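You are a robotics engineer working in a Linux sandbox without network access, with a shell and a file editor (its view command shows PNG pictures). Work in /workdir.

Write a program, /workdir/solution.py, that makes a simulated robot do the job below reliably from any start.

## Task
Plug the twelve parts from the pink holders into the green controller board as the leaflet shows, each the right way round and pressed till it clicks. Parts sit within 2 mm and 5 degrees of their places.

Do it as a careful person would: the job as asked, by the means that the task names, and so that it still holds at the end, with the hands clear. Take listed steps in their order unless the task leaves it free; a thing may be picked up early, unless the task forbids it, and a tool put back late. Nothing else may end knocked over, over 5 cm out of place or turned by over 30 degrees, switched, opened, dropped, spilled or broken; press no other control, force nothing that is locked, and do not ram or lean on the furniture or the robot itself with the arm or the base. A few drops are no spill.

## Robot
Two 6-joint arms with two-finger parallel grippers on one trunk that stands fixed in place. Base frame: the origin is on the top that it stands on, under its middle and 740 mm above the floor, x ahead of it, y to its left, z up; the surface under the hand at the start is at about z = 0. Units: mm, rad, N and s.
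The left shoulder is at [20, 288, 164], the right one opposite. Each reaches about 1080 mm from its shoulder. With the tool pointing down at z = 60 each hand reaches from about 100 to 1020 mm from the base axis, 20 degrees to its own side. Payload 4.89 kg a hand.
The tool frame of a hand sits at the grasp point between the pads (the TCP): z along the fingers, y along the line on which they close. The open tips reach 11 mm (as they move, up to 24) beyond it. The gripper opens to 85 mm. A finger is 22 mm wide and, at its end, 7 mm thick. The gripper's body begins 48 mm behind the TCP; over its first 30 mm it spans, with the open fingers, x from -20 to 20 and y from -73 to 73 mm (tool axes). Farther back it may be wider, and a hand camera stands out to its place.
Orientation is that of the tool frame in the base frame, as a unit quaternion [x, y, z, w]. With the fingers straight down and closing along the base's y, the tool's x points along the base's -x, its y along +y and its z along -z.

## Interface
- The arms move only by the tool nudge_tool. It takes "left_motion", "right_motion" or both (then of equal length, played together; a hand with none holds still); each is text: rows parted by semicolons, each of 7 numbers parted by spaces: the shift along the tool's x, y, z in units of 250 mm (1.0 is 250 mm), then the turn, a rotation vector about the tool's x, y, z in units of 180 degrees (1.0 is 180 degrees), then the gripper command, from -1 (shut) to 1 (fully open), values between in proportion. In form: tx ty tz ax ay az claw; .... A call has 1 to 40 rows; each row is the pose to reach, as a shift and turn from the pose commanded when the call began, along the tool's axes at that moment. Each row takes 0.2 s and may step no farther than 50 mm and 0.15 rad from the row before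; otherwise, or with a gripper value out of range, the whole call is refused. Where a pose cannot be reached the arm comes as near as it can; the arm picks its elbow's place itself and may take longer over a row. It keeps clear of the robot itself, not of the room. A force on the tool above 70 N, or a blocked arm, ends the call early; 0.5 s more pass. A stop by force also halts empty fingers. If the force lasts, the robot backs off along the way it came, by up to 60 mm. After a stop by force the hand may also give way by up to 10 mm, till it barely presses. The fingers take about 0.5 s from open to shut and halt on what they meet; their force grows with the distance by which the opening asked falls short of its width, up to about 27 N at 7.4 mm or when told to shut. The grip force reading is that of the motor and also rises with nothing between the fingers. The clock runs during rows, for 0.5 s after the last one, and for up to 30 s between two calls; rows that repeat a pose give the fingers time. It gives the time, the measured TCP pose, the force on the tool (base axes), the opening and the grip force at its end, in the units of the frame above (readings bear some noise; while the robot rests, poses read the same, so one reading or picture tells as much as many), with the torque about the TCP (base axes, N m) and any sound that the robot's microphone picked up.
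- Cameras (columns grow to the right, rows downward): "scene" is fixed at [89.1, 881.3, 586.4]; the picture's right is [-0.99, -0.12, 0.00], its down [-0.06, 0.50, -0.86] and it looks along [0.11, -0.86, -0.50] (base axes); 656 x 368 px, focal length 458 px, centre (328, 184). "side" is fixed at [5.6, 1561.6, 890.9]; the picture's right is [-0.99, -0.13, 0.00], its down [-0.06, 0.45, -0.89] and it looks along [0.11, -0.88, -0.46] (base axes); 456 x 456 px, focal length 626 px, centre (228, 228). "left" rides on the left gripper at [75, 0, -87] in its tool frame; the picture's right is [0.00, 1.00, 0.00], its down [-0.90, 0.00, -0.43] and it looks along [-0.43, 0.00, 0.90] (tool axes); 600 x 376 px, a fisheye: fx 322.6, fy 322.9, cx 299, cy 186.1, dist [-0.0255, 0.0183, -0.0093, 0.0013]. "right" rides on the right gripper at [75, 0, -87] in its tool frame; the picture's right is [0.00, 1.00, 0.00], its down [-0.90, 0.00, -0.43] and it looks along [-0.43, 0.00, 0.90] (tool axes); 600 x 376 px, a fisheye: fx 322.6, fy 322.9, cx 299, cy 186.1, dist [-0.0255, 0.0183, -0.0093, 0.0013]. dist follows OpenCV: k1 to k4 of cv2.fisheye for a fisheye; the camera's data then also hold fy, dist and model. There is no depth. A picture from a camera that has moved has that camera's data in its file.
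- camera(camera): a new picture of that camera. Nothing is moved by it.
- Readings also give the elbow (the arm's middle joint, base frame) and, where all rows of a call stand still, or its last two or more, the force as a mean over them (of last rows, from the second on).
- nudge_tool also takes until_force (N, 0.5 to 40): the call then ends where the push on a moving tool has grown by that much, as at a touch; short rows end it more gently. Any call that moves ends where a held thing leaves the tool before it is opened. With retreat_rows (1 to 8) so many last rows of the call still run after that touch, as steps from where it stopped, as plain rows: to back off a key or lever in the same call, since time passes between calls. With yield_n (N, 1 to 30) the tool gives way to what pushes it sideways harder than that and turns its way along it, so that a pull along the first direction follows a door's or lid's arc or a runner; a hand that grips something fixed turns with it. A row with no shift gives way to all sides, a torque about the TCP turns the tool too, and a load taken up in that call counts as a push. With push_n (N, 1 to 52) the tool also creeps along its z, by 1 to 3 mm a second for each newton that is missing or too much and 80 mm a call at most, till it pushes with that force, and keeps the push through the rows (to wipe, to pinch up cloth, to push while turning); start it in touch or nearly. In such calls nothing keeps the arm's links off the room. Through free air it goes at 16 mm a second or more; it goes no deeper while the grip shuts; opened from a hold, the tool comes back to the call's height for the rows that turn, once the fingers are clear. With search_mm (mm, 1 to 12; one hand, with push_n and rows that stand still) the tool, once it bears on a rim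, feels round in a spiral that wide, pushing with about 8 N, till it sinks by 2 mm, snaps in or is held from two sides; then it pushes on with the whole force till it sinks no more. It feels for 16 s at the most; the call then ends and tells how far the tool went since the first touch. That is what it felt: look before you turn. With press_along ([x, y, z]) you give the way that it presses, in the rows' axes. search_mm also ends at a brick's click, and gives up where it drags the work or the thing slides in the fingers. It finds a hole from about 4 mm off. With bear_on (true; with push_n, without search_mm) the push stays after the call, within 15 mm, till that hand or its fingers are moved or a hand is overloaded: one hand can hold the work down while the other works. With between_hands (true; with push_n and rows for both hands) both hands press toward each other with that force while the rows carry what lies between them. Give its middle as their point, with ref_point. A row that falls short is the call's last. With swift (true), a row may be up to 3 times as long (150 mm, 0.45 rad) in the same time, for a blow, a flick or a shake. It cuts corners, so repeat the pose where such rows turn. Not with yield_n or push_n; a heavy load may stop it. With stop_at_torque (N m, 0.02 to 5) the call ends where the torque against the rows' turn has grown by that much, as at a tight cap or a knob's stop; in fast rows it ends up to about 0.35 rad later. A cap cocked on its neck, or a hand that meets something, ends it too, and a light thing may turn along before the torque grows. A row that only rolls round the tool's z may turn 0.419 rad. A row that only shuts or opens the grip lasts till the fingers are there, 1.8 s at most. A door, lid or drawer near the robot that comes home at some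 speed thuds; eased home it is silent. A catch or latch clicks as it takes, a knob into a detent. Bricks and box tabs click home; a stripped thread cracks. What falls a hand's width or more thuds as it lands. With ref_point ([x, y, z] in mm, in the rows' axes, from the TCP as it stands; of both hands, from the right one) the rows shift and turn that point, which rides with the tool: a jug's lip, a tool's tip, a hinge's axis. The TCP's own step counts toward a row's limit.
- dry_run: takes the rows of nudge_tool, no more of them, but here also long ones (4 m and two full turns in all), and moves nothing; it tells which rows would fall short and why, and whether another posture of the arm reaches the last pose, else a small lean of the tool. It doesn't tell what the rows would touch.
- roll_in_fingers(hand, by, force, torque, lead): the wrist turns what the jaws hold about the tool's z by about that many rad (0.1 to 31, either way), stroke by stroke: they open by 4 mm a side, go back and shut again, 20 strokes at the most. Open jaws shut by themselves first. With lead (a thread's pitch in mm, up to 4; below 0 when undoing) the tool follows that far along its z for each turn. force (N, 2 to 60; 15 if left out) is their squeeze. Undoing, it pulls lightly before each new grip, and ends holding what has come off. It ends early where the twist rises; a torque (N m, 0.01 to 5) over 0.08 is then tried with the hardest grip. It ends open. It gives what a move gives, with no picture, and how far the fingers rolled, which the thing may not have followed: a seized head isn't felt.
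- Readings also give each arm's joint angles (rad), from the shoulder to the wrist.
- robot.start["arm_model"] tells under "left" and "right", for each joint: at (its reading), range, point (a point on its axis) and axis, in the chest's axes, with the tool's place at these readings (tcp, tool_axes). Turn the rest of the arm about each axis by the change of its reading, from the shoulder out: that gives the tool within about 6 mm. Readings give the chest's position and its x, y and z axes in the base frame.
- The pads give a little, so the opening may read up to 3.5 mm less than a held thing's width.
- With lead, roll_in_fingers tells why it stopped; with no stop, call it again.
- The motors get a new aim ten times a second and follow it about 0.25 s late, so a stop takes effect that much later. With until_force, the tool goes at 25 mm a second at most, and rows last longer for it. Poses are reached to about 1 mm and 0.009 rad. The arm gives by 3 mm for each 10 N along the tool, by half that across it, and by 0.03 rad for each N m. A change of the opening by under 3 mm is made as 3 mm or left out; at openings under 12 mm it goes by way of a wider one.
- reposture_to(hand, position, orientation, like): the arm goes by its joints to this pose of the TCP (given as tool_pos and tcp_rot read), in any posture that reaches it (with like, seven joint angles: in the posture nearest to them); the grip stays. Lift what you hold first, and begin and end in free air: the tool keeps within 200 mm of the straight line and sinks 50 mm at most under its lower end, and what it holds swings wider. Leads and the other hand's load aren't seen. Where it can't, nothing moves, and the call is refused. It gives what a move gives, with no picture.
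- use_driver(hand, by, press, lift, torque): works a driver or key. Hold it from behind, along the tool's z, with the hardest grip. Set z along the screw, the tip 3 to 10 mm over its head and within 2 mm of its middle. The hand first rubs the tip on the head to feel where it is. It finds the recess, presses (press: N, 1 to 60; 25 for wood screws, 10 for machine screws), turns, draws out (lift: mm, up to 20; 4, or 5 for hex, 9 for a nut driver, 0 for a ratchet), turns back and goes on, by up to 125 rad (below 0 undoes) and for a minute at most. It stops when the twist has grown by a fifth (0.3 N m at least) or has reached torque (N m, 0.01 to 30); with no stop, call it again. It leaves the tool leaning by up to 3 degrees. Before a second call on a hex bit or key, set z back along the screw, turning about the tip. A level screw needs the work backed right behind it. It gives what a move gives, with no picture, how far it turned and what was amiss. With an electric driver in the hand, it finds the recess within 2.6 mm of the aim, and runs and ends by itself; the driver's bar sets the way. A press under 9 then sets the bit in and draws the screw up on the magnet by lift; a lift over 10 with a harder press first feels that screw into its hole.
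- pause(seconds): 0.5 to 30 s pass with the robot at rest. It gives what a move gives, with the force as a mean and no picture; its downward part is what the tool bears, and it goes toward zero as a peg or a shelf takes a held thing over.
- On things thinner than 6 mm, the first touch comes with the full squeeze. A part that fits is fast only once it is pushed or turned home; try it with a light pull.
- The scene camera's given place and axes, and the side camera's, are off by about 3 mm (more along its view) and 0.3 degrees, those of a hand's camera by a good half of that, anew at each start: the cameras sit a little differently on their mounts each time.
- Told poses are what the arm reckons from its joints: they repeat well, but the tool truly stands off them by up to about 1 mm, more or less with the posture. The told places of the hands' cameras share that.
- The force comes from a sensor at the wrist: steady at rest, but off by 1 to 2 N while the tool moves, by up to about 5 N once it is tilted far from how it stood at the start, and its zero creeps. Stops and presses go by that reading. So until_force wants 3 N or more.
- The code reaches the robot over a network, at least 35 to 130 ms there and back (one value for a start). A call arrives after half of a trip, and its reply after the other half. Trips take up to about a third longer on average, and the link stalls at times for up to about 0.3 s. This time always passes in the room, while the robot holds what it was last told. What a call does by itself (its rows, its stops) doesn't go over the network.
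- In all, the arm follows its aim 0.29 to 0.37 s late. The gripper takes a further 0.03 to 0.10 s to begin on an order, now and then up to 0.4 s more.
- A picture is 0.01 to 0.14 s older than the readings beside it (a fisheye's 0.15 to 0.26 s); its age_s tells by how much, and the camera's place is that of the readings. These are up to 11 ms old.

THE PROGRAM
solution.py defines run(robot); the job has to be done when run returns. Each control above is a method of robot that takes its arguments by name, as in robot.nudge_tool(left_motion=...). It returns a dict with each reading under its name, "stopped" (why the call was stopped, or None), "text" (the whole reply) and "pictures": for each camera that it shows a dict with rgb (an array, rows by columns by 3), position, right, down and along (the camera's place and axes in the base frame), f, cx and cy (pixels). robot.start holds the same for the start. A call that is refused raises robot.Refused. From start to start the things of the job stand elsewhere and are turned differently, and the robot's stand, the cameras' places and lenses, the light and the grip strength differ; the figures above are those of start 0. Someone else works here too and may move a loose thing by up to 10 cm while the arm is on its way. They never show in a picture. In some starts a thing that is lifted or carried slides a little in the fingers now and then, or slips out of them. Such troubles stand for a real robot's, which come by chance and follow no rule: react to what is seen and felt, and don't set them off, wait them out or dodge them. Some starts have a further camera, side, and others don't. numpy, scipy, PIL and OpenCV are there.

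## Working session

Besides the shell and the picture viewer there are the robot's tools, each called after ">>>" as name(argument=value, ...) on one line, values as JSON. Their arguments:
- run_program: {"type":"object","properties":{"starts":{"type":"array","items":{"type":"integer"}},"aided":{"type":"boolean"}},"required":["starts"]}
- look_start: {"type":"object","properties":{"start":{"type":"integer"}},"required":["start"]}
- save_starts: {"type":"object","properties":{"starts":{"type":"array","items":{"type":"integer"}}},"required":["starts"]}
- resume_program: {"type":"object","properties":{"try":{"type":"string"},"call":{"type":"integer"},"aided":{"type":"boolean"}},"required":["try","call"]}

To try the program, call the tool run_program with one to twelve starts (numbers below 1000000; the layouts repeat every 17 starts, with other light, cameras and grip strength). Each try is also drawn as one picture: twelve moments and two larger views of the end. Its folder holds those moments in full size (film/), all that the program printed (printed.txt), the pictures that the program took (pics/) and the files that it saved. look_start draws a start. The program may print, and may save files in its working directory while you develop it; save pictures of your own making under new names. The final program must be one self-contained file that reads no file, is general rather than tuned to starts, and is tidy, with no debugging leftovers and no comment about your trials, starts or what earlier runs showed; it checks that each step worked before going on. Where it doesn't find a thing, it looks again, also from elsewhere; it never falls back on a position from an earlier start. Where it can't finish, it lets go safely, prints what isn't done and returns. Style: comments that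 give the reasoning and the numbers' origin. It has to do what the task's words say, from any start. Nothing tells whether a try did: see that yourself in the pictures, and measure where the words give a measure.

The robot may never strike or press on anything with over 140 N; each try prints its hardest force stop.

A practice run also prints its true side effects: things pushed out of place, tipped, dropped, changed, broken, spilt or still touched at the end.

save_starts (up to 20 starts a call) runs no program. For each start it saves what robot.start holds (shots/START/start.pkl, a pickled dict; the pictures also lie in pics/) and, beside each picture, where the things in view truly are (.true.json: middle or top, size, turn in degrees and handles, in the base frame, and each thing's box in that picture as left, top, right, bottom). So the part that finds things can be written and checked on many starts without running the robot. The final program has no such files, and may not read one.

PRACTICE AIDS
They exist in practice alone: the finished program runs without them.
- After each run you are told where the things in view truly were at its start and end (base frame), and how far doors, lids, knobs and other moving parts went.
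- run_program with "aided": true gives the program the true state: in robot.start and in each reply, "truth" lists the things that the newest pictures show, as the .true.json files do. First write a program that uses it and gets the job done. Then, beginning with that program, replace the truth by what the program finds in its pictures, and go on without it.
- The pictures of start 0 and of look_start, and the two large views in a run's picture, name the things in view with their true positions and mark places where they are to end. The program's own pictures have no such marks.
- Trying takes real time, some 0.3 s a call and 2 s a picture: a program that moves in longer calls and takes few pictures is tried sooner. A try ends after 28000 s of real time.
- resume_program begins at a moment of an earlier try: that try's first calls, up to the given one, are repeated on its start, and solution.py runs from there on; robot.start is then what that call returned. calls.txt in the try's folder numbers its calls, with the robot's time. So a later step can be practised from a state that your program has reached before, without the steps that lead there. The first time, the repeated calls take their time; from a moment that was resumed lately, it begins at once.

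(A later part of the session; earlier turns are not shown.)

>>> run_program(starts=[500,501,502,503,504,505,506,507,508,509,510,511])

```text
start 500: the program ran to its end; ended at 957 s after 350 calls; force stops 0; side effects: none; picture: runs/035_start500/film.png
truly, at the start (base frame, mm): radio card middle [240.0, 298.0, 10.0], turned -130.0 degrees; processor module middle [188.0, -101.0, 8.0], turned -7.0 degrees; display module middle [349.0, -241.0, 13.0], turned 177.0 degrees; buzzer middle [197.0, -240.0, 12.0], turned -112.0 degrees; motor driver middle [152.0, 216.0, 12.0], turned -163.0 degrees; tilt sensor middle [401.0, 66.0, 8.0], turned 58.0 degrees; speed knob middle [436.0, -61.0, 9.0], turned -54.0 degrees; motor driver middle [425.0, -268.0, 12.0], turned -71.0 degrees; terminal block middle [171.0, 291.0, 11.0], turned -161.0 degrees; fuse middle [401.0, 136.0, 13.0], turned -75.0 degrees; relay middle [397.0, -425.0, 9.0], turned -121.0 degrees; terminal block middle [305.0, -480.0, 11.0], turned -26.0 degrees; controller leaflet middle [581.0, -22.0, 133.0], turned -87.0 degrees; module holder middle [295.0, -340.0, 8.0], turned -90.0 degrees; roller middle [378.0, 380.0, 22.0], turned 0.0 degrees; omni wheel leaflet middle [604.0, 620.0, 133.0], turned -90.0 degrees
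truly, at the end (base frame, mm): radio card middle [363.0, -3.0, 23.0], turned -90.0 degrees; processor module middle [363.0, -61.0, 22.0], turned -89.0 degrees; display module middle [363.0, -119.0, 24.0], turned -90.0 degrees; buzzer middle [363.0, -177.0, 24.0], turned -90.0 degrees; motor driver middle [313.0, -3.0, 26.0], turned -90.0 degrees; tilt sensor middle [313.0, -61.0, 22.0], turned -90.0 degrees; speed knob middle [313.0, -119.0, 29.0], turned -87.0 degrees; motor driver middle [313.0, -177.0, 26.0], turned -90.0 degrees; terminal block middle [263.0, -3.0, 24.0], turned -90.0 degrees; fuse middle [263.0, -61.0, 27.0], turned -89.0 degrees; relay middle [263.0, -119.0, 28.0], turned -90.0 degrees; terminal block middle [263.0, -177.0, 24.0], turned -90.0 degrees

start 501: the program did not end by itself; ended at 79 s after 38 calls; force stops 0; side effects: none; picture: runs/035_start501/film.png
truly, at the start (base frame, mm): radio card middle [289.0, 99.0, 12.0], turned -171.0 degrees; processor module middle [168.0, 342.0, 8.0], turned -37.0 degrees; display module middle [378.0, -346.0, 10.0], turned -60.0 degrees; buzzer middle [144.0, -120.0, 12.0], turned -34.0 degrees; motor driver middle [47.0, 114.0, 12.0], turned 62.0 degrees; tilt sensor middle [57.0, 210.0, 8.0], turned 26.0 degrees; speed knob middle [365.0, -13.0, 9.0], turned -176.0 degrees; motor driver middle [243.0, -231.0, 22.0], turned -43.0 degrees; terminal block middle [123.0, 102.0, 11.0], turned 152.0 degrees; fuse middle [134.0, -38.0, 13.0], turned -149.0 degrees; relay middle [319.0, -437.0, 14.0], turned 51.0 degrees; terminal block middle [321.0, -203.0, 8.0], turned 23.0 degrees; controller leaflet middle [516.0, -85.0, 133.0], turned -88.0 degrees; module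 holder middle [245.0, 210.0, 8.0], turned -90.0 degrees
truly, at the end (base frame, mm): radio card middle [289.0, 99.0, 12.0], turned -171.0 degrees; processor module middle [168.0, 342.0, 8.0], turned -37.0 degrees; display module middle [378.0, -346.0, 10.0], turned -60.0 degrees; buzzer middle [144.0, -120.0, 12.0], turned -34.0 degrees; motor driver middle [47.0, 114.0, 12.0], turned 62.0 degrees; tilt sensor middle [57.0, 210.0, 8.0], turned 26.0 degrees; speed knob middle [365.0, -13.0, 9.0], turned -176.0 degrees; motor driver middle [243.0, -231.0, 22.0], turned -43.0 degrees; terminal block middle [123.0, 102.0, 11.0], turned 152.0 degrees; fuse middle [134.0, -38.0, 13.0], turned -149.0 degrees; relay middle [319.0, -437.0, 14.0], turned 51.0 degrees; terminal block middle [321.0, -203.0, 8.0], turned 23.0 degrees; controller leaflet middle [516.0, -85.0, 133.0], turned -88.0 degrees; module holder middle [245.0, -290.0, 8.0], turned -90.0 degrees; module holder middle [245.0, 210.0, 8.0], turned -90.0 degrees

start 502: the program ran to its end; ended at 964 s after 357 calls; force stops 0; side effects: none; picture: runs/035_start502/film.png
truly, at the start (base frame, mm): radio card middle [301.0, 103.0, 13.0], turned -161.0 degrees; processor module middle [463.0, 266.0, 8.0], turned -107.0 degrees; display module middle [266.0, -457.0, 10.0], turned 79.0 degrees; buzzer middle [143.0, -130.0, 10.0], turned -96.0 degrees; motor driver middle [131.0, 18.0, 12.0], turned -107.0 degrees; tilt sensor middle [210.0, 102.0, 8.0], turned 91.0 degrees; speed knob middle [330.0, -187.0, 9.0], turned -170.0 degrees; motor driver middle [358.0, -251.0, 12.0], turned -36.0 degrees; terminal block middle [355.0, 129.0, 11.0], turned 87.0 degrees; fuse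 middle [63.0, 195.0, 13.0], turned 64.0 degrees; relay middle [71.0, -302.0, 14.0], turned 138.0 degrees; terminal block middle [115.0, -71.0, 11.0], turned 79.0 degrees; controller leaflet middle [523.0, -6.0, 133.0], turned -100.0 degrees; module holder middle [245.0, 210.0, 8.0], turned -90.0 degrees; module holder middle [245.0, -290.0, 8.0], turned -90.0 degrees; roller middle [328.0, 430.0, 22.0], turned 0.0 degrees
truly, at the end (base frame, mm): radio card middle [313.0, 47.0, 23.0], turned -90.0 degrees; processor module middle [313.0, -11.0, 22.0], turned -90.0 degrees; display module middle [313.0, -69.0, 24.0], turned -90.0 degrees; buzzer middle [313.0, -127.0, 24.0], turned -91.0 degrees; motor driver middle [263.0, 47.0, 26.0], turned -91.0 degrees; tilt sensor middle [263.0, -11.0, 22.0], turned -90.0 degrees; speed knob middle [263.0, -69.0, 29.0], turned -90.0 degrees; motor driver middle [263.0, -127.0, 26.0], turned -90.0 degrees; terminal block middle [213.0, -127.0, 24.0], turned -90.0 degrees; fuse middle [213.0, -11.0, 27.0], turned 90.0 degrees; relay middle [213.0, -69.0, 28.0], turned -90.0 degrees; terminal block middle [213.0, 47.0, 24.0], turned -90.0 degrees

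start 503: the program ran to its end; ended at 1124 s after 434 calls; force stops 0; side effects: none; picture: runs/035_start503/film.png
truly, at the start (base frame, mm): radio card middle [368.0, 169.0, 10.0], turned 75.0 degrees; processor module middle [98.0, 96.0, 8.0], turned 150.0 degrees; display module middle [435.0, -242.0, 10.0], turned -58.0 degrees; buzzer middle [185.0, -119.0, 10.0], turned -91.0 degrees; motor driver middle [230.0, 183.0, 22.0], turned -43.0 degrees; tilt sensor middle [163.0, 20.0, 8.0], turned -149.0 degrees; speed knob middle [145.0, -264.0, 9.0], turned -175.0 degrees; motor driver middle [200.0, -276.0, 12.0], turned -166.0 degrees; terminal block middle [164.0, -52.0, 11.0], turned 13.0 degrees; fuse middle [383.0, 307.0, 13.0], turned 173.0 degrees; relay middle [433.0, -148.0, 14.0], turned 36.0 degrees; terminal block middle [195.0, 41.0, 8.0], turned -101.0 degrees; controller leaflet middle [532.0, 118.0, 133.0], turned -96.0 degrees; module holder middle [288.0, 264.0, 8.0], turned -95.0 degrees; roller middle [378.0, 480.0, 22.0], turned 0.0 degrees; roller middle [332.0, 480.0, 22.0], turned 0.0 degrees
truly, at the end (base frame, mm): radio card middle [363.0, 97.0, 23.0], turned -90.0 degrees; processor module middle [363.0, 39.0, 22.0], turned -90.0 degrees; display module middle [363.0, -19.0, 24.0], turned -91.0 degrees; buzzer middle [363.0, -77.0, 24.0], turned -90.0 degrees; motor driver middle [313.0, 97.0, 26.0], turned -90.0 degrees; tilt sensor middle [313.0, 39.0, 22.0], turned -90.0 degrees; speed knob middle [313.0, -19.0, 29.0], turned -90.0 degrees; motor driver middle [313.0, -77.0, 26.0], turned -90.0 degrees; terminal block middle [263.0, -77.0, 24.0], turned -90.0 degrees; fuse middle [263.0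, 39.0, 27.0], turned 90.0 degrees; relay middle [263.0, -19.0, 28.0], turned -90.0 degrees; terminal block middle [263.0, 97.0, 24.0], turned -90.0 degrees

start 504: the program ran to its end; ended at 866 s after 357 calls; force stops 0; side effects: none; picture: runs/035_start504/film.png
truly, at the start (base frame, mm): radio card middle [189.0, 292.0, 20.0], turned -88.0 degrees; processor module middle [220.0, 207.0, 10.0], turned 164.0 degrees; display module middle [372.0, -120.0, 10.0], turned -135.0 degrees; buzzer middle [274.0, -334.0, 10.0], turned -15.0 degrees; motor driver middle [401.0, 272.0, 12.0], turned -91.0 degrees; tilt sensor middle [80.0, 263.0, 8.0], turned 144.0 degrees; speed knob middle [130.0, -285.0, 9.0], turned 57.0 degrees; motor driver middle [360.0, 24.0, 12.0], turned -172.0 degrees; terminal block middle [103.0, 162.0, 11.0], turned 136.0 degrees; fuse middle [364.0, 222.0, 13.0], turned -155.0 degrees; relay middle [215.0, -318.0, 14.0], turned -112.0 degrees; terminal block middle [152.0, 27.0, 8.0], turned 106.0 degrees; controller leaflet middle [540.0, 15.0, 133.0], turned -82.0 degrees; module holder middle [230.0, 326.0, 8.0], turned -91.0 degrees; module holder middle [245.0, -190.0, 8.0], turned -90.0 degrees
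truly, at the end (base frame, mm): radio card middle [313.0, 147.0, 23.0], turned -91.0 degrees; processor module middle [313.0, 89.0, 22.0], turned -89.0 degrees; display module middle [313.0, 31.0, 24.0], turned -90.0 degrees; buzzer middle [313.0, -27.0, 24.0], turned -89.0 degrees; motor driver middle [263.0, -27.0, 26.0], turned -90.0 degrees; tilt sensor middle [263.0, 89.0, 22.0], turned -90.0 degrees; speed knob middle [263.0, 31.0, 29.0], turned -92.0 degrees; motor driver middle [263.0, 147.0, 26.0], turned -90.0 degrees; terminal block middle [213.0, 147.0, 24.0], turned -90.0 degrees; fuse middle [213.0, 89.0, 27.0], turned -90.0 degrees; relay middle [213.0, 31.0, 28.0], turned -90.0 degrees; terminal block middle [213.0, -27.0, 24.0], turned -90.0 degrees

start 505: the program ran to its end; ended at 979 s after 438 calls; force stops 0; side effects: none; picture: runs/035_start505/film.png
truly, at the start (base frame, mm): radio card middle [143.0, 290.0, 10.0], turned -122.0 degrees; processor module middle [392.0, 361.0, 8.0], turned -158.0 degrees; display module middle [179.0, -70.0, 10.0], turned -176.0 degrees; buzzer middle [194.0, -2.0, 12.0], turned -73.0 degrees; motor driver middle [382.0, 195.0, 12.0], turned 3.0 degrees; tilt sensor middle [171.0, 374.0, 8.0], turned 90.0 degrees; speed knob middle [285.0, -201.0, 19.0], turned -175.0 degrees; motor driver middle [428.0, -215.0, 12.0], turned -126.0 degrees; terminal block middle [427.0, 109.0, 11.0], turned 41.0 degrees; fuse middle [201.0, 92.0, 5.0], turned -34.0 degrees; relay middle [275.0, -282.0, 24.0], turned 179.0 degrees; terminal block middle [146.0, -264.0, 11.0], turned 139.0 degrees; roller middle [378.0, 480.0, 22.0], turned 0.0 degrees; roller middle [378.0, 540.0, 22.0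], turned 0.0 degrees; roller middle [332.0, 480.0, 22.0], turned 0.0 degrees; controller leaflet middle [586.0, 83.0, 133.0], turned -85.0 degrees
truly, at the end (base frame, mm): radio card middle [363.0, 97.0, 23.0], turned -90.0 degrees; processor module middle [363.0, 39.0, 22.0], turned -91.0 degrees; display module middle [363.0, -19.0, 24.0], turned -90.0 degrees; buzzer middle [363.0, -77.0, 24.0], turned -90.0 degrees; motor driver middle [313.0, 97.0, 26.0], turned -90.0 degrees; tilt sensor middle [313.0, 39.0, 22.0], turned -90.0 degrees; speed knob middle [313.0, -19.0, 29.0], turned -91.0 degrees; motor driver middle [313.0, -77.0, 26.0], turned -91.0 degrees; terminal block middle [263.0, 97.0, 24.0], turned -90.0 degrees; fuse middle [263.0, 39.0, 27.0], turned 90.0 degrees; relay middle [263.0, -19.0, 28.0], turned -90.0 degrees; terminal block middle [263.0, -77.0, 24.0], turned -90.0 degrees

start 506: the program ran to its end; ended at 1011 s after 374 calls; force stops 0; side effects: none; picture: runs/035_start506/film.png
truly, at the start (base frame, mm): radio card middle [375.0, 289.0, 10.0], turned -86.0 degrees; processor module middle [304.0, 339.0, 8.0], turned 172.0 degrees; display module middle [247.0, -351.0, 20.0], turned 77.0 degrees; buzzer middle [264.0, -437.0, 10.0], turned 19.0 degrees; motor driver middle [248.0, 352.0, 12.0], turned -40.0 degrees; tilt sensor middle [130.0, 104.0, 8.0], turned 49.0 degrees; speed knob middle [90.0, -229.0, 9.0], turned 33.0 degrees; motor driver middle [364.0, -241.0, 12.0], turned -178.0 degrees; fuse middle [377.0, 143.0, 13.0], turned -119.0 degrees; relay middle [151.0, -174.0, 14.0], turned 61.0 degrees; terminal block middle [379.0, -317.0, 11.0], turned 27.0 degrees; controller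 leaflet middle [538.0, 30.0, 133.0], turned -100.0 degrees; module holder middle [245.0, -290.0, 8.0], turned -90.0 degrees
truly, at the end (base frame, mm): radio card middle [313.0, 47.0, 23.0], turned -89.0 degrees; processor module middle [313.0, -11.0, 22.0], turned -89.0 degrees; display module middle [313.0, -69.0, 24.0], turned -90.0 degrees; buzzer middle [313.0, -127.0, 24.0], turned -88.0 degrees; motor driver middle [263.0, -127.0, 26.0], turned -90.0 degrees; tilt sensor middle [263.0, -11.0, 22.0], turned -90.0 degrees; speed knob middle [263.0, -69.0, 29.0], turned -89.0 degrees; motor driver middle [263.0, 47.0, 26.0], turned -90.0 degrees; terminal block middle [213.0, 47.0, 24.0], turned -90.0 degrees; fuse middle [213.0, -11.0, 27.0], turned -89.0 degrees; relay middle [213.0, -69.0, 28.0], turned -90.0 degrees; terminal block middle [213.0, -127.0, 24.0], turned -90.0 degrees

start 507: the program did not end by itself; ended at 68 s after 37 calls; force stops 0; side effects: none; picture: runs/035_start507/film.png
truly, at the start (base frame, mm): radio card middle [214.0, -68.0, 10.0], turned 0.0 degrees; processor module middle [74.0, 231.0, 8.0], turned 164.0 degrees; display module middle [123.0, -131.0, 10.0], turned 27.0 degrees; buzzer middle [195.0, -284.0, 10.0], turned -117.0 degrees; motor driver middle [335.0, -233.0, 15.0], turned 146.0 degrees; tilt sensor middle [417.0, 72.0, 8.0], turned 37.0 degrees; speed knob middle [241.0, -374.0, 19.0], turned 13.0 degrees; motor driver middle [231.0, -484.0, 12.0], turned 121.0 degrees; terminal block middle [436.0, -17.0, 11.0], turned 174.0 degrees; fuse middle [389.0, 237.0, 13.0], turned -125.0 degrees; relay middle [392.0, -322.0, 14.0], turned -78.0 degrees; terminal block middle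 [163.0, 48.0, 11.0], turned -1.0 degrees; controller leaflet middle [570.0, -167.0, 133.0], turned -89.0 degrees; module holder middle [295.0, -340.0, 8.0], turned -90.0 degrees
truly, at the end (base frame, mm): radio card middle [214.0, -68.0, 10.0], turned 0.0 degrees; processor module middle [74.0, 231.0, 8.0], turned 164.0 degrees; display module middle [123.0, -131.0, 10.0], turned 27.0 degrees; buzzer middle [195.0, -284.0, 10.0], turned -117.0 degrees; motor driver middle [335.0, -233.0, 15.0], turned 146.0 degrees; tilt sensor middle [417.0, 72.0, 8.0], turned 37.0 degrees; speed knob middle [241.0, -374.0, 19.0], turned 13.0 degrees; motor driver middle [231.0, -484.0, 12.0], turned 121.0 degrees; terminal block middle [436.0, -17.0, 11.0], turned 174.0 degrees; fuse middle [389.0, 237.0, 13.0], turned -125.0 degrees; relay middle [392.0, -322.0, 14.0], turned -78.0 degrees; terminal block middle [163.0, 48.0, 11.0], turned -1.0 degrees; module holder middle [295.0, -340.0, 8.0], turned -90.0 degrees; controller leaflet middle [570.0, -167.0, 133.0], turned -89.0 degrees; module holder middle [295.0, 160.0, 8.0], turned -90.0 degrees

start 508: the program ran to its end; ended at 903 s after 355 calls; force stops 0; side effects: none; picture: runs/035_start508/film.png
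truly, at the start (base frame, mm): radio card middle [255.0, 390.0, 10.0], turned -129.0 degrees; processor module middle [118.0, 67.0, 8.0], turned -33.0 degrees; display module middle [75.0, -135.0, 10.0], turned -25.0 degrees; buzzer middle [349.0, -270.0, 20.0], turned 179.0 degrees; motor driver middle [420.0, 25.0, 12.0], turned 28.0 degrees; tilt sensor middle [387.0, 221.0, 8.0], turned 82.0 degrees; speed knob middle [164.0, -109.0, 9.0], turned 142.0 degrees; motor driver middle [424.0, -23.0, 12.0], turned -57.0 degrees; terminal block middle [439.0, 181.0, 11.0], turned 8.0 degrees; fuse middle [150.0, 4.0, 13.0], turned -148.0 degrees; relay middle [445.0, -243.0, 9.0], turned -74.0 degrees; terminal block middle [173.0, -245.0, 11.0], turned 111.0 degrees; controller leaflet middle [588.0, 87.0, 133.0], turned -86.0 degrees; module holder middle [343.0, -230.0, 8.0], turned -96.0 degrees; roller middle [378.0, 480.0, 22.0], turned 0.0 degrees
truly, at the end (base frame, mm): radio card middle [363.0, 97.0, 23.0], turned -90.0 degrees; processor module middle [363.0, 39.0, 22.0], turned -89.0 degrees; display module middle [363.0, -19.0, 24.0], turned -90.0 degrees; buzzer middle [363.0, -77.0, 24.0], turned -93.0 degrees; motor driver middle [313.0, 97.0, 26.0], turned -90.0 degrees; tilt sensor middle [313.0, 39.0, 22.0], turned -90.0 degrees; speed knob middle [313.0, -19.0, 29.0], turned -91.0 degrees; motor driver middle [313.0, -77.0, 26.0], turned -90.0 degrees; terminal block middle [263.0, 97.0, 24.0], turned -90.0 degrees; fuse middle [263.0, 39.0, 27.0], turned -89.0 degrees; relay middle [263.0, -19.0, 28.0], turned -90.0 degrees; terminal block middle [263.0, -77.0, 24.0], turned -90.0 degrees

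start 509: the program ran to its end; ended at 1053 s after 397 calls; force stops 0; side effects: none; picture: runs/035_start509/film.png
truly, at the start (base frame, mm): radio card middle [413.0, -63.0, 10.0], turned 69.0 degrees; processor module middle [318.0, 106.0, 12.0], turned 178.0 degrees; display module middle [180.0, -3.0, 10.0], turned -12.0 degrees; buzzer middle [439.0, -277.0, 12.0], turned 109.0 degrees; motor driver middle [169.0, 307.0, 12.0], turned -92.0 degrees; tilt sensor middle [413.0, 220.0, 8.0], turned 23.0 degrees; speed knob middle [427.0, -120.0, 11.0], turned -93.0 degrees; motor driver middle [280.0, -352.0, 22.0], turned -91.0 degrees; terminal block middle [250.0, 131.0, 21.0], turned 32.0 degrees; fuse middle [265.0, 345.0, 13.0], turned 147.0 degrees; relay middle [167.0, -129.0, 14.0], turned 40.0 degrees; terminal block middle [140.0, -190.0, 11.0], turned 94.0 degrees; controller leaflet middle [563.0, -5.0, 133.0], turned -94.0 degrees; roller middle [378.0, 430.0, 22.0], turned 0.0 degrees; module holder middle [301.0, 205.0, 8.0], turned -94.0 degrees; module holder middle [285.0, -331.0, 8.0], turned -86.0 degrees
truly, at the end (base frame, mm): radio card middle [363.0, 47.0, 23.0], turned -90.0 degrees; processor module middle [363.0, -11.0, 22.0], turned -90.0 degrees; display module middle [363.0, -69.0, 24.0], turned -90.0 degrees; buzzer middle [363.0, -127.0, 24.0], turned -92.0 degrees; motor driver middle [313.0, 47.0, 26.0], turned -90.0 degrees; tilt sensor middle [313.0, -11.0, 22.0], turned -90.0 degrees; speed knob middle [313.0, -69.0, 29.0], turned -89.0 degrees; motor driver middle [313.0, -127.0, 26.0], turned -90.0 degrees; terminal block middle [263.0, 47.0, 24.0], turned -90.0 degrees; fuse middle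 [263.0, -11.0, 27.0], turned 90.0 degrees; relay middle [263.0, -68.0, 28.0], turned -90.0 degrees; terminal block middle [263.0, -127.0, 24.0], turned -89.0 degrees

start 510: the program ran to its end; ended at 1232 s after 445 calls; force stops 0; side effects: none; picture: runs/035_start510/film.png
truly, at the start (base frame, mm): radio card middle [94.0, 92.0, 10.0], turned 60.0 degrees; processor module middle [335.0, 376.0, 8.0], turned -174.0 degrees; display module middle [209.0, -319.0, 20.0], turned 59.0 degrees; buzzer middle [215.0, -405.0, 10.0], turned -5.0 degrees; motor driver middle [270.0, 373.0, 11.0], turned -63.0 degrees; tilt sensor middle [54.0, 240.0, 8.0], turned -51.0 degrees; speed knob middle [375.0, -39.0, 9.0], turned 118.0 degrees; motor driver middle [195.0, -134.0, 12.0], turned 77.0 degrees; terminal block middle [145.0, 23.0, 11.0], turned 123.0 degrees; fuse middle [369.0, 155.0, 13.0], turned -177.0 degrees; relay middle [130.0, -201.0, 24.0], turned -113.0 degrees; terminal block middle [368.0, 48.0, 11.0], turned 24.0 degrees; controller leaflet middle [525.0, 47.0, 133.0], turned -96.0 degrees
truly, at the end (base frame, mm): radio card middle [313.0, 97.0, 23.0], turned -89.0 degrees; processor module middle [313.0, 39.0, 22.0], turned -90.0 degrees; display module middle [313.0, -19.0, 24.0], turned -89.0 degrees; buzzer middle [157.0, -484.0, 10.0], turned 45.0 degrees; motor driver middle [263.0, -77.0, 26.0], turned -90.0 degrees; tilt sensor middle [263.0, 39.0, 22.0], turned -90.0 degrees; speed knob middle [263.0, -19.0, 29.0], turned -91.0 degrees; motor driver middle [263.0, 97.0, 26.0], turned -90.0 degrees; terminal block middle [213.0, 97.0, 24.0], turned -89.0 degrees; fuse middle [213.0, 39.0, 27.0],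 turned 90.0 degrees; relay middle [213.0, -19.0, 28.0], turned -90.0 degrees; terminal block middle [213.0, -77.0, 24.0], turned -90.0 degrees
Not done: part 4 of 12, the buzzer (no way to get at the buzzer).

start 511: the program ran to its end; ended at 1196 s after 444 calls; force stops 0; side effects: none; picture: runs/035_start511/film.png
truly, at the start (base frame, mm): radio card middle [260.0, 50.0, 12.0], turned 179.0 degrees; processor module middle [501.0, 150.0, 8.0], turned 115.0 degrees; display module middle [261.0, -235.0, 13.0], turned 151.0 degrees; buzzer middle [145.0, -76.0, 12.0], turned 77.0 degrees; motor driver middle [365.0, 65.0, 12.0], turned 108.0 degrees; tilt sensor middle [111.0, -45.0, 8.0], turned -112.0 degrees; speed knob middle [388.0, -265.0, 9.0], turned 108.0 degrees; motor driver middle [165.0, -144.0, 12.0], turned 129.0 degrees; terminal block middle [145.0, 217.0, 11.0], turned -119.0 degrees; fuse middle [181.0, 311.0, 13.0], turned 46.0 degrees; relay middle [201.0, -394.0, 14.0], turned 179.0 degrees; terminal block middle [299.0, -512.0, 11.0], turned 84.0 degrees; controller leaflet middle [543.0, -160.0, 133.0], turned -96.0 degrees; module holder middle [295.0, 160.0, 8.0], turned -90.0 degrees; module holder middle [295.0, -340.0, 8.0], turned -90.0 degrees; roller middle [378.0, 380.0, 22.0], turned 0.0 degrees
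truly, at the end (base frame, mm): radio card middle [363.0, -3.0, 23.0], turned -90.0 degrees; processor module middle [363.0, -61.0, 22.0], turned -90.0 degrees; display module middle [363.0, -119.0, 24.0], turned -89.0 degrees; buzzer middle [363.0, -177.0, 24.0], turned -91.0 degrees; motor driver middle [313.0, -3.0, 26.0], turned -90.0 degrees; tilt sensor middle [313.0, -61.0, 22.0], turned -90.0 degrees; speed knob middle [313.0, -119.0, 29.0], turned -90.0 degrees; motor driver middle [313.0, -177.0, 26.0], turned -90.0 degrees; terminal block middle [263.0, -3.0, 24.0], turned -90.0 degrees; fuse middle [263.0, -61.0, 27.0], turned 90.0 degrees; relay middle [263.0, -119.0, 28.0], turned -90.0 degrees; terminal block middle [263.0, -177.0, 24.0], turned -90.0 degrees
```

```bash
cd /workdir; for s in 501 507; do ls -la runs/035_start$s; cat runs/035_start$s/printed.txt; tail -4 runs/035_start$s/calls.txt | cut -c1-250; done; free -m; nproc; cat /sys/fs/cgroup/memory.max /sys/fs/cgroup/memory.peak /sys/fs/cgroup/memory.events 2>&1; cat /sys/fs/cgroup/memory/memory.{limit_in_bytes,max_usage_in_bytes,failcnt,oom_control} 2>&1; dmesg 2>&1 | tail -20
```

```text
total 1608
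drwxr-xr-x   4 agent agent    4096 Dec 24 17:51 .
drwxr-xr-x 116 agent agent    4096 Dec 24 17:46 ..
-rw-r--r--   1 agent agent     724 Jan  1  1970 calls.txt
drwxr-xr-x   2 agent agent    4096 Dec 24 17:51 film
-rw-r--r--   1 agent agent 1492014 Jan  1  1970 film.png
drwxr-xr-x   2 agent agent    4096 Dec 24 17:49 pics
-rw-r--r--   1 agent agent       0 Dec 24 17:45 printed.txt
-rw-r--r--   1 agent agent  128703 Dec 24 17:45 solution.py
35 75.0 s nudge_tool
36 75.1 s camera
37 78.8 s nudge_tool
38 78.8 s camera
total 1684
drwxr-xr-x   4 agent agent    4096 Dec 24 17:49 .
drwxr-xr-x 116 agent agent    4096 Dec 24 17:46 ..
-rw-r--r--   1 agent agent     703 Jan  1  1970 calls.txt
drwxr-xr-x   2 agent agent    4096 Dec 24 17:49 film
-rw-r--r--   1 agent agent 1572090 Jan  1  1970 film.png
drwxr-xr-x   2 agent agent    4096 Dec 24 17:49 pics
-rw-r--r--   1 agent agent       0 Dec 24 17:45 printed.txt
-rw-r--r--   1 agent agent  128703 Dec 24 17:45 solution.py
34 64.4 s nudge_tool
35 64.5 s camera
36 68.4 s nudge_tool
37 68.4 s camera
               total        used        free      shared  buff/cache   available
Mem:            3984         363        3493          13         367        3621
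Swap:              0           0           0
2
cat: /sys/fs/cgroup/memory.max: No such file or directory
cat: /sys/fs/cgroup/memory.peak: No such file or directory
cat: /sys/fs/cgroup/memory.events: No such file or directory
9223372036854771712
4023373824
0
oom_kill_disable 0
under_oom 0
oom_kill 0
bash: line 255: dmesg: command not found
```

View /workdir/runs/035_start510/film.png

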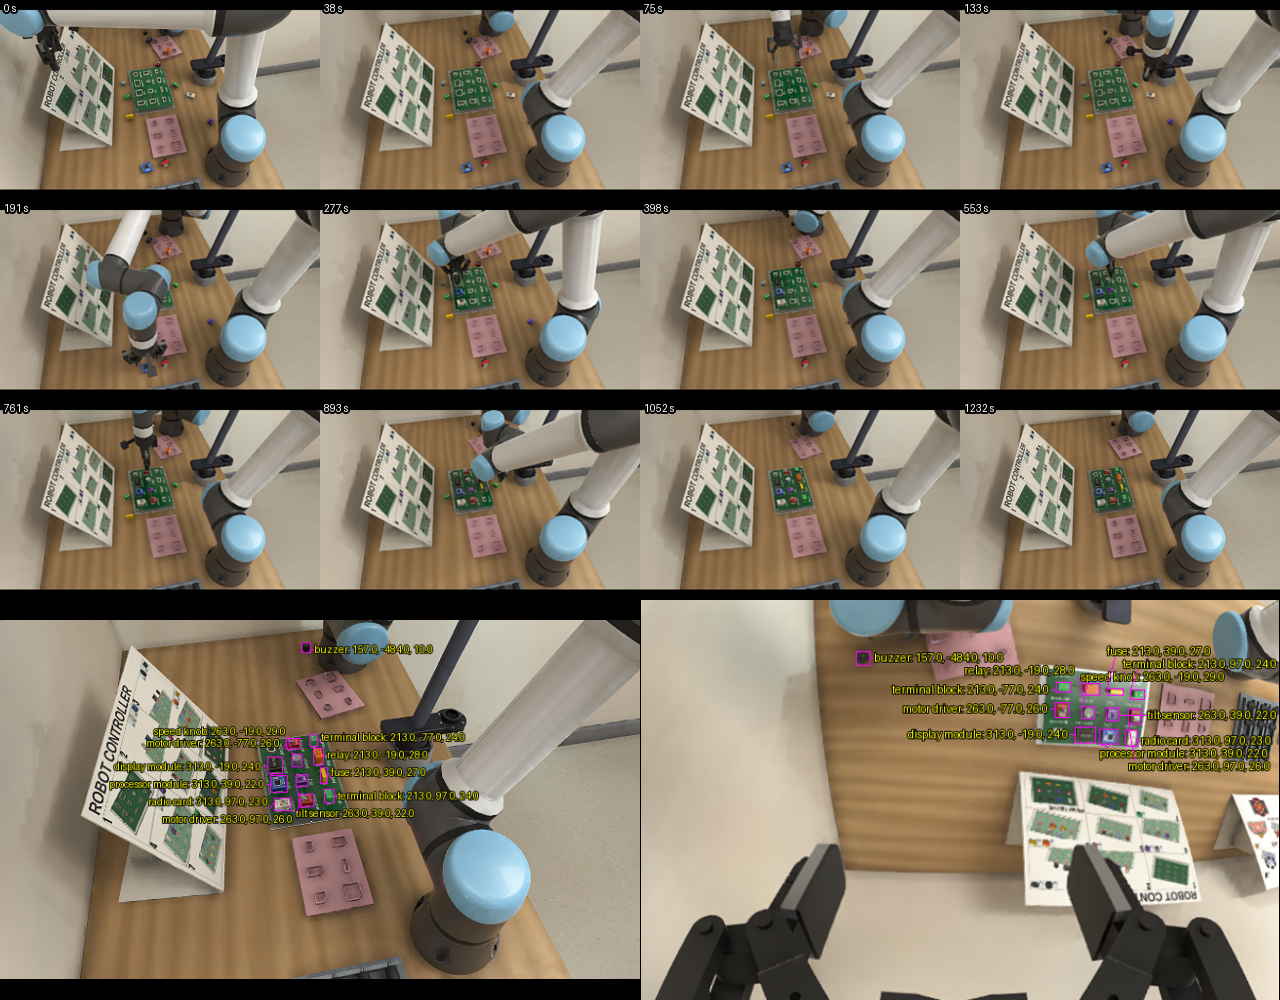

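```bash
cd /workdir && cat src/i_grips.py
```

```text
# ---------------------------------------------------------------- choosing grips

PAD_WIDTH, PAD_LENGTH = 22.0, 36.0
HOVER = 45.0      # how far over a grip the hand stops to look, and how far it lifts
# The costs in this section only rank the ways to go on; a plain grip from above costs about 2.
SETTING_DOWN, STANDING_UP = 2.0, 9.0


def headings(shape):
    """The turns about a part's axis at which its body offers two opposite sides."""
    return np.linspace(0, 2 * np.pi, 12 if shape.is_round else 4, endpoint=False)


def clamps(shape):
    """A part's pairs of opposite faces: the pose of their middle (y across them), points on them, their distance."""
    grid = np.mgrid[-20:20:0.7, -20:20:0.7].reshape(2, -1).T      # about half a square mm each
    for heading in headings(shape):
        along, half = shape.half if abs(np.cos(heading)) > 0.5 else shape.half[::-1]
        # A round body gives each pad a line to press on; it holds as well as a strip 14 mm wide.
        face = grid[(np.abs(grid) < (7 if shape.is_round else along, (shape.top - shape.bottom) / 2)).all(1)]
        face = at_height(face * (1 / 7 if shape.is_round else 1, 1), 0)[:, (0, 2, 1)]
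        yield pose(turn('z', heading), UP * (shape.bottom + shape.top) / 2), face, 2 * half
    # A part that lies where the fingers can't get at its sides is taken by its top and its foot.
    ends = grid[shape.inside(at_height(grid, 1.2)) & shape.inside(at_height(grid, shape.height - 1.2))]
    for axes in turn('x', (-np.pi / 2, np.pi / 2)):
        yield pose(axes, shape.middle), at_height(ends, 0) @ axes, shape.height


class Grips:
    """Ways to hold a part by two opposite faces: tool poses in its frame, widths, and costs.

    The lean is the angle between the fingers and the part's axis. Grips of one family differ only in
    where the pads sit.
    """

    def __init__(self, shape):
        rows, slants = [], turn('y', rad([-8, 8, -22, 22, *range(-165, 181, 15)])) @ DOWN
        for family, ((middle, face, width), axes) in enumerate(itertools.product(clamps(shape), slants)):
            x, _, z = (face @ axes).T
            for aside in (0, -5, 5, -10, 10):
                between = np.abs(x - aside) < PAD_WIDTH / 2
                for depth in (3.2, 4.5, 6.5, 8, 10.5, 13, 16) if between.any() else ():
                    tip = z[between].min() - 0.25 + depth
                    touched = face[between & (z < tip) & (z > tip - PAD_LENGTH)]
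                    area = 0.5 * len(touched)
                    if area > 25 and tip < z.max() + 8:
                        cost = 200 / area + 8 / depth + (touched[:, 0].mean() / 5) ** 2 + abs(aside) / 8
                        rows.append((middle @ pose(axes, axes @ (aside, 0, tip - tip_reach(width))), width, cost, family))
        self.tools, self.widths, self.costs, self.families = map(np.array, zip(*rows))
        self.leans = np.arccos(-self.tools[:, 2, 2].clip(-1, 1))
        self.costs += 3 * (np.abs(self.tools[:, 2, 1]) > 0.5)      # a top and a foot are no smooth faces

    def best(self, costs, most):
        """The cheapest grip of each of the cheapest families."""
        order = np.argsort(costs)[:np.isfinite(costs).sum()]
        return order[np.sort(np.unique(self.families[order], return_index=True)[1])][:most]


class SkewGrips(Grips):
    """Grips across a part's corners, for one that lies where no two opposite faces can be got at.

    It turns as the pads shut, so that these only serve to fetch it to a better place.
    """

    def __init__(self, part):
        yaws, leans, rolls, asides, depths = np.array(list(itertools.product(
            rad(range(0, 360, 15)), rad(range(-60, 61, 15)), rad([0, -20, 20]), (0, 5, 9), (-1, 3, 6)))).T
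        shape = part.shape
        axes = part.pose[:3, :3].T @ turn('z', yaws) @ turn('y', leans) @ turn('x', rolls) @ DOWN
        closing = axes[..., 1]
        across = (shape.hull - shape.middle) @ closing.T
        self.widths = 3 * np.ceil(np.ptp(across, axis=0) / 3)
        # The fingertips go `depths` beyond the part's middle; leaning ones take it nearer to their lower edge.
        shifts = np.c_[asides * np.sign(leans), (across.min(0) + across.max(0)) / 2, depths - tip_reach(self.widths)]
        self.tools = pose(axes, shape.middle + (axes @ shifts[..., None])[..., 0])
        # The more skew and the shallower a grip is, the likelier the pads squeeze the part out.
        square = np.maximum(np.abs(closing).max(1), length(closing[:, :2]) * shape.is_round)
        self.costs = (np.arccos(square.clip(max=1)) / rad(13)) ** 2 + (6 - depths) ** 2 / 10 + (asides / 5) ** 2
        self.families = np.arange(len(axes)) // 9


GRIPS = {kind: Grips(shape) for kind, shape in SHAPES.items()}


def hover_over(tools, height=HOVER):
    """The tool drawn back the steepest way along which the pads keep their planes."""
    closing = tools[..., :3, 1]
    return shifted(tools, height * unit(UP - closing * closing[..., 2:]))


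def slant_costs(tools):
    """The more a hand slants, the nearer its body comes to the bench; beyond 66 degrees it lies on it."""
    down, roll = -tools[..., 2, 2], np.abs(tools[..., 2, 1])
    return np.where((down > 0.4) & (roll < 0.6), 3 * (1 - down) + 6 * roll ** 2, np.inf)


def room_costs(room, tools, widths, play):
    """How near fingers that open by `play` a side come to things on the bench; inf where they would touch."""
    costs = np.zeros(len(tools))
    for width in np.unique(widths):
        for gap, height in ((width + 2 * play, 0), (width, 0), (width + 2 * play, 8), (width + 2 * play, 20)):
            outline = hand_points(gap)
            for some in batches(np.nonzero(np.isfinite(costs) & (widths == width))[0], 500):
                points = place(hover_over(tools[some], height), outline)
                cells = FINE.index(points)
                # Only the fingertips may come as near as a millimetre.
                over = points[..., 2] - np.where(outline[:, 2] < -20, 6, 1)
                worry = (room.wary[cells] + 0.5 - over).max(1).clip(0, 4) * 0.7
                costs[some] = np.where((over > room.near[cells]).all(1), np.maximum(costs[some], worry), np.inf)
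    return costs


def arm_costs(arm, tools):
    """What it takes the arm to come down to each of the tool poses; inf where it can't."""
    joints = joints_for(arm.side, np.array([tools, hover_over(tools), shifted(tools, HOVER * UP)]))
    costs = np.full(len(tools), np.inf)
    for some in batches(np.nonzero(np.ptp(joints, axis=0).max(-1) < 0.6)[0], 200):
        clearance = arm.own_clearance(joints[:, some]).min(0)
        some, clearance = some[clearance > 0], clearance[clearance > 0]
        if len(some):
            rooms = np.min([arm.cell.room_at_parks(arm, angles[some]) for angles in joints[:2]], 0)
            clearance = np.minimum(clearance, rooms.max(1))
            costs[some] = np.where(clearance > 0, 2.5 * np.exp(-clearance.clip(0) / 8), np.inf)
    return costs


class Move:
    """One pick and where it leads: into the socket, or to a better place on the bench."""

    def __init__(self, cost, arm, grips, index, goal, plugs):
        self.cost, self.arm, self.index, self.goal, self.plugs = cost, arm, index, goal, plugs
        self.grips, self.grip, self.width = grips, grips.tools[index], grips.widths[index]
        self.is_skew = isinstance(grips, SkewGrips)
        self.play = 5.0      # by how much the fingers open round the part, on each side


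class Planner:
    """Finds the best way to bring a part to one of its seats, or nearer to that by way of a spot on the bench."""

    def __init__(self, cell, part, seats, spots):
        self.cell, self.part, self.seats, self.spots = cell, part, seats, np.array(spots)
        self.grips = grips = GRIPS[part.kind]
        # Leaning grips push less straight, so they are for what can't be done otherwise.
        self.plugging = np.tile(np.where(grips.leans < rad(46), (grips.leans / rad(11)) ** 2, np.inf), (len(seats), 1))
        self.by_arm = {arm: np.full(grips.families.max() + 1, np.inf) for arm in cell.arms}
        for seat, costs in zip(seats, self.plugging):
            some = np.isfinite(costs)
            costs[some] += room_costs(cell.room, seat @ grips.tools[some], grips.widths[some], 3.5)
            some = grips.best(costs + grips.costs, 200)
            for arm, families in self.by_arm.items():
                np.minimum.at(families, grips.families[some], arm_costs(arm, seat @ grips.tools[some]))

    def picking_costs(self):
        """For each grip the cost of taking the part with it, and by how much the fingers can open round it."""
        grips, tools = self.grips, self.part.pose @ self.grips.tools
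        costs = grips.costs + slant_costs(tools)
        for tool in self.part.failed:
            miss = offset(tool, tools)
            costs += 5 * np.exp(-(length(miss[:, :3]) / 6) ** 2 - (length(miss[:, 3:]) / 0.4) ** 2)
        some, plays = np.isfinite(costs), np.full(len(costs), 5.0)
        wide, narrow = (room_costs(self.cell.room, tools[some], grips.widths[some], play) for play in (5, 2.5))
        costs[some] += np.minimum(wide, narrow + 2)
        plays[some] = np.where(wide <= narrow + 2, 5, 2.5)
        return costs, plays

    def resting_poses(self, face):
        """The part on the bench at each of the spots, turned by `face` and then every way round."""
        shape = self.part.shape
        rotations = turn('z', np.arange(12) * np.pi / 6) @ face
        poses = pose(rotations, self.spots[:, None] - rotations @ shape.middle).reshape(-1, 4, 4)
        poses[:, 2, 3] -= place(poses, shape.hull)[..., 2].min(1)
        return poses

    def on_bare_bench(self, where, costs):
        """The costs of the grips, with their slant at this pose; inf for those that would touch the bench."""
        tools = where @ self.grips.tools
        costs = costs + slant_costs(tools)
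        for width in np.unique(self.grips.widths):
            some = np.isfinite(costs) & (self.grips.widths == width)
            lowest = (tools[some, 2, :3] @ hand_points(width).T).min(1) + tools[some, 2, 3]
            costs[some] += np.where(lowest > 1, 0, np.inf)
        return costs

    def onward_costs(self, poses):
        """What is still to do from each resting pose: a pick that plugs the part in, or that stands it up."""
        grips, least = self.grips, np.full(len(poses), np.inf)
        for arm in self.cell.arms:
            later = self.plugging.min(0) + self.by_arm[arm][grips.families]
            if poses[0, 2, 2] < 0.5:
                later = np.minimum(later, np.where(grips.leans < rad(46), STANDING_UP, np.inf))
            costs = self.on_bare_bench(poses[0], grips.costs + later)
            for grip in grips.best(costs, 16):
                some = least > costs[grip] + 0.5
                least[some] = np.minimum(least[some], costs[grip] + arm_costs(arm, poses[some] @ grips.tools[grip]))
        return least

    def cheapest(self, best, picks, grips, goals, costs, plugs):
        """Of the moves with these grips, goals and costs so far, the best if it beats `best`; else that."""
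        for arm, picking in picks(grips).items():
            totals = costs + picking
            for some in batches(np.argsort(totals), 150):
                some = some[totals[some] < (best.cost if best else np.inf)]
                if not len(some):
                    break
                tools = goals[some] @ self.grips.tools[grips[some]]
                sources = self.part.pose @ self.grips.tools[grips[some]]
                # The shorter the carry and the less the wrist turns on it, the better.
                carry = np.nan_to_num(length(joints_for(arm.side, tools) - joints_for(arm.side, sources)))
                totals[some] += arm_costs(arm, tools) + 0.12 * carry
                if not plugs:
                    totals[some] += room_costs(self.cell.room, tools, self.grips.widths[grips[some]], 5)
                i = some[totals[some].argmin()]
                if totals[i] < (best.cost if best else np.inf):
                    best = Move(totals[i], arm, self.grips, grips[i], goals[i], plugs)
        return best

    def set_down(self, best, picks, picking):
        shape = self.part.shape
        for face in [np.eye(3), *turn('x', np.pi / 2) @ turn('z', headings(shape))] if len(self.spots) else ():
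            poses = self.resting_poses(face)
            # A part that stands on a narrow foot may topple.
            wobble = 8 * face[2, 2] * (np.abs(shape.blocks[1][0][:, 1]).max() < 2)
            costs = self.on_bare_bench(poses[0], picking + SETTING_DOWN + wobble)
            grips = self.grips.best(costs, 30)
            if len(grips) and (not best or costs[grips[0]] + (1 if face[2, 2] > 0.5 else 6) < best.cost):
                costs = np.add.outer(costs[grips], self.onward_costs(poses) + 0.1 * (np.arange(len(poses)) // 12))
                best = self.cheapest(best, picks, np.repeat(grips, len(poses)), np.tile(poses, (len(grips), 1, 1)),
                                     costs.ravel(), False)
        return best

    def fetch(self, where, picks, picking):
        """The best move to one of the spots that leaves the part the same way up as at this pose."""
        if not len(self.spots):
            return None
        some = np.nonzero(np.isfinite(picking))[0]
        in_reach = picking.copy()
        in_reach[some] += np.min(list(picks(some).values()), 0)
        poses, grips = self.resting_poses(where[:3, :3]), self.grips.best(in_reach, 60)
        costs = np.add.outer(picking[grips], 0.1 * (np.arange(len(poses)) // 12))
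        return self.cheapest(None, picks, np.repeat(grips, len(poses)), np.tile(poses, (len(grips), 1, 1)),
                             costs.ravel(), False)

    def next_move(self):
        """None if the part can't be gripped as it lies."""
        def picks(grips):
            distinct, back = np.unique(grips, return_inverse=True)
            return {arm: arm_costs(arm, self.part.pose @ self.grips.tools[distinct])[back] for arm in self.cell.arms}

        best = None
        picking, plays = self.picking_costs()
        for seat, costs in zip(self.seats, self.plugging + picking):
            grips = self.grips.best(costs, 200)
            best = self.cheapest(best, picks, grips, np.tile(seat, (len(grips), 1, 1)), costs[grips], True)
        best = self.set_down(best, picks, picking) or self.fetch(self.part.pose, picks, picking)
        if not best:
            self.grips = SkewGrips(self.part)
            picking, plays = self.picking_costs()
            best = self.fetch(self.part.pose, picks, picking)
        if best:
            best.play = plays[best.index]
        return best

    def put_away(self, move):
        """The best way to set down a part that is already held."""
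        def picks(_):
            return {move.arm: 0}

        self.grips, picking = move.grips, np.where(np.arange(len(move.grips.costs)) == move.index, 0, np.inf)
        best = None if move.is_skew else self.set_down(None, picks, picking)
        best = best or self.fetch(move.goal, picks, picking)
        if best is None:
            raise Trouble(f'no place for the {self.part.kind}')
        return best


def handiest(cell, part, costs, tools, ends):
    """Of several strokes with shut fingers, the arm and the number of the best."""
    costs = costs + room_costs(cell.room, tools, np.zeros(len(tools)), 0)
    costs = np.array([costs + np.maximum(arm_costs(arm, tools), arm_costs(arm, ends))
                      + 0.01 * length(offset(arm.tool, tools) * (0.1, 0.1, 0.1, 9, 9, 9)) for arm in cell.arms])
    if not np.isfinite(costs.min()):
        raise Stuck(f'no way to get at the {part.kind}')
    arm, best = np.unravel_index(costs.argmin(), costs.shape)
    return cell.arms[arm], best


def plan_press(cell, part):
    """The arm and the tool pose with which shut fingers touch the middle of the part's top."""
    yaws, leans = np.array(list(itertools.product(rad(np.arange(0, 360, 30)), rad([0, -10, 10, -20, 20, -30, 30])))).T
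    axes = part.pose[:3, :3] @ turn('z', yaws) @ turn('y', leans) @ DOWN
    # Leaning fingers touch with their lower edge.
    edges = np.c_[-PAD_WIDTH / 2 * np.sign(leans), 0 * leans, np.full(len(leans), tip_reach(0))]
    tools = pose(axes, place(part.pose, part.shape.height * UP[None]) - (axes @ edges[..., None])[..., 0])
    arm, best = handiest(cell, part, (leans / rad(11)) ** 2, tools, tools)
    return arm, tools[best]


def plan_shove(cell, part, target):
    """The arm, and the tool poses between which shut fingers push the part along, rather towards the target."""
    ways, yaws, leans, depths = np.array(list(itertools.product(
        rad(np.arange(0, 360, 30)), rad([0, 90, 180, 270]), rad(range(-60, 61, 15)), (4, 7, 12)))).T
    pushes, axes = turn('z', ways)[..., 0], turn('z', ways + yaws) @ turn('y', leans) @ DOWN
    hull = place(part.pose, part.shape.hull) - part.middle
    tips = box((-PAD_WIDTH / 2, -9, -12), (PAD_WIDTH / 2, 9, 0)) @ axes.swapaxes(1, 2)
    behind = (hull @ pushes.T).min(0) - (tips @ pushes[..., None]).max((1, 2)) - 3
    over = hull[:, 2].max() - depths - tips[..., 2].min(1)
    tools = pose(axes, part.middle + behind[:, None] * pushes + np.outer(over, UP) - tip_reach(0) * axes[..., 2])
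    ends = shifted(tools, 33 * pushes)
    # A little chance keeps it from repeating a push that does nothing.
    towards = pushes @ unit(target - part.middle)
    costs = np.where(towards > -0.3, 12 / depths + (leans / rad(20)) ** 2 - 2 * towards, np.inf)
    arm, best = handiest(cell, part, costs + np.repeat(2 * cell.random.random(12), len(costs) // 12), tools, ends)
    return arm, tools[best], ends[best]
```

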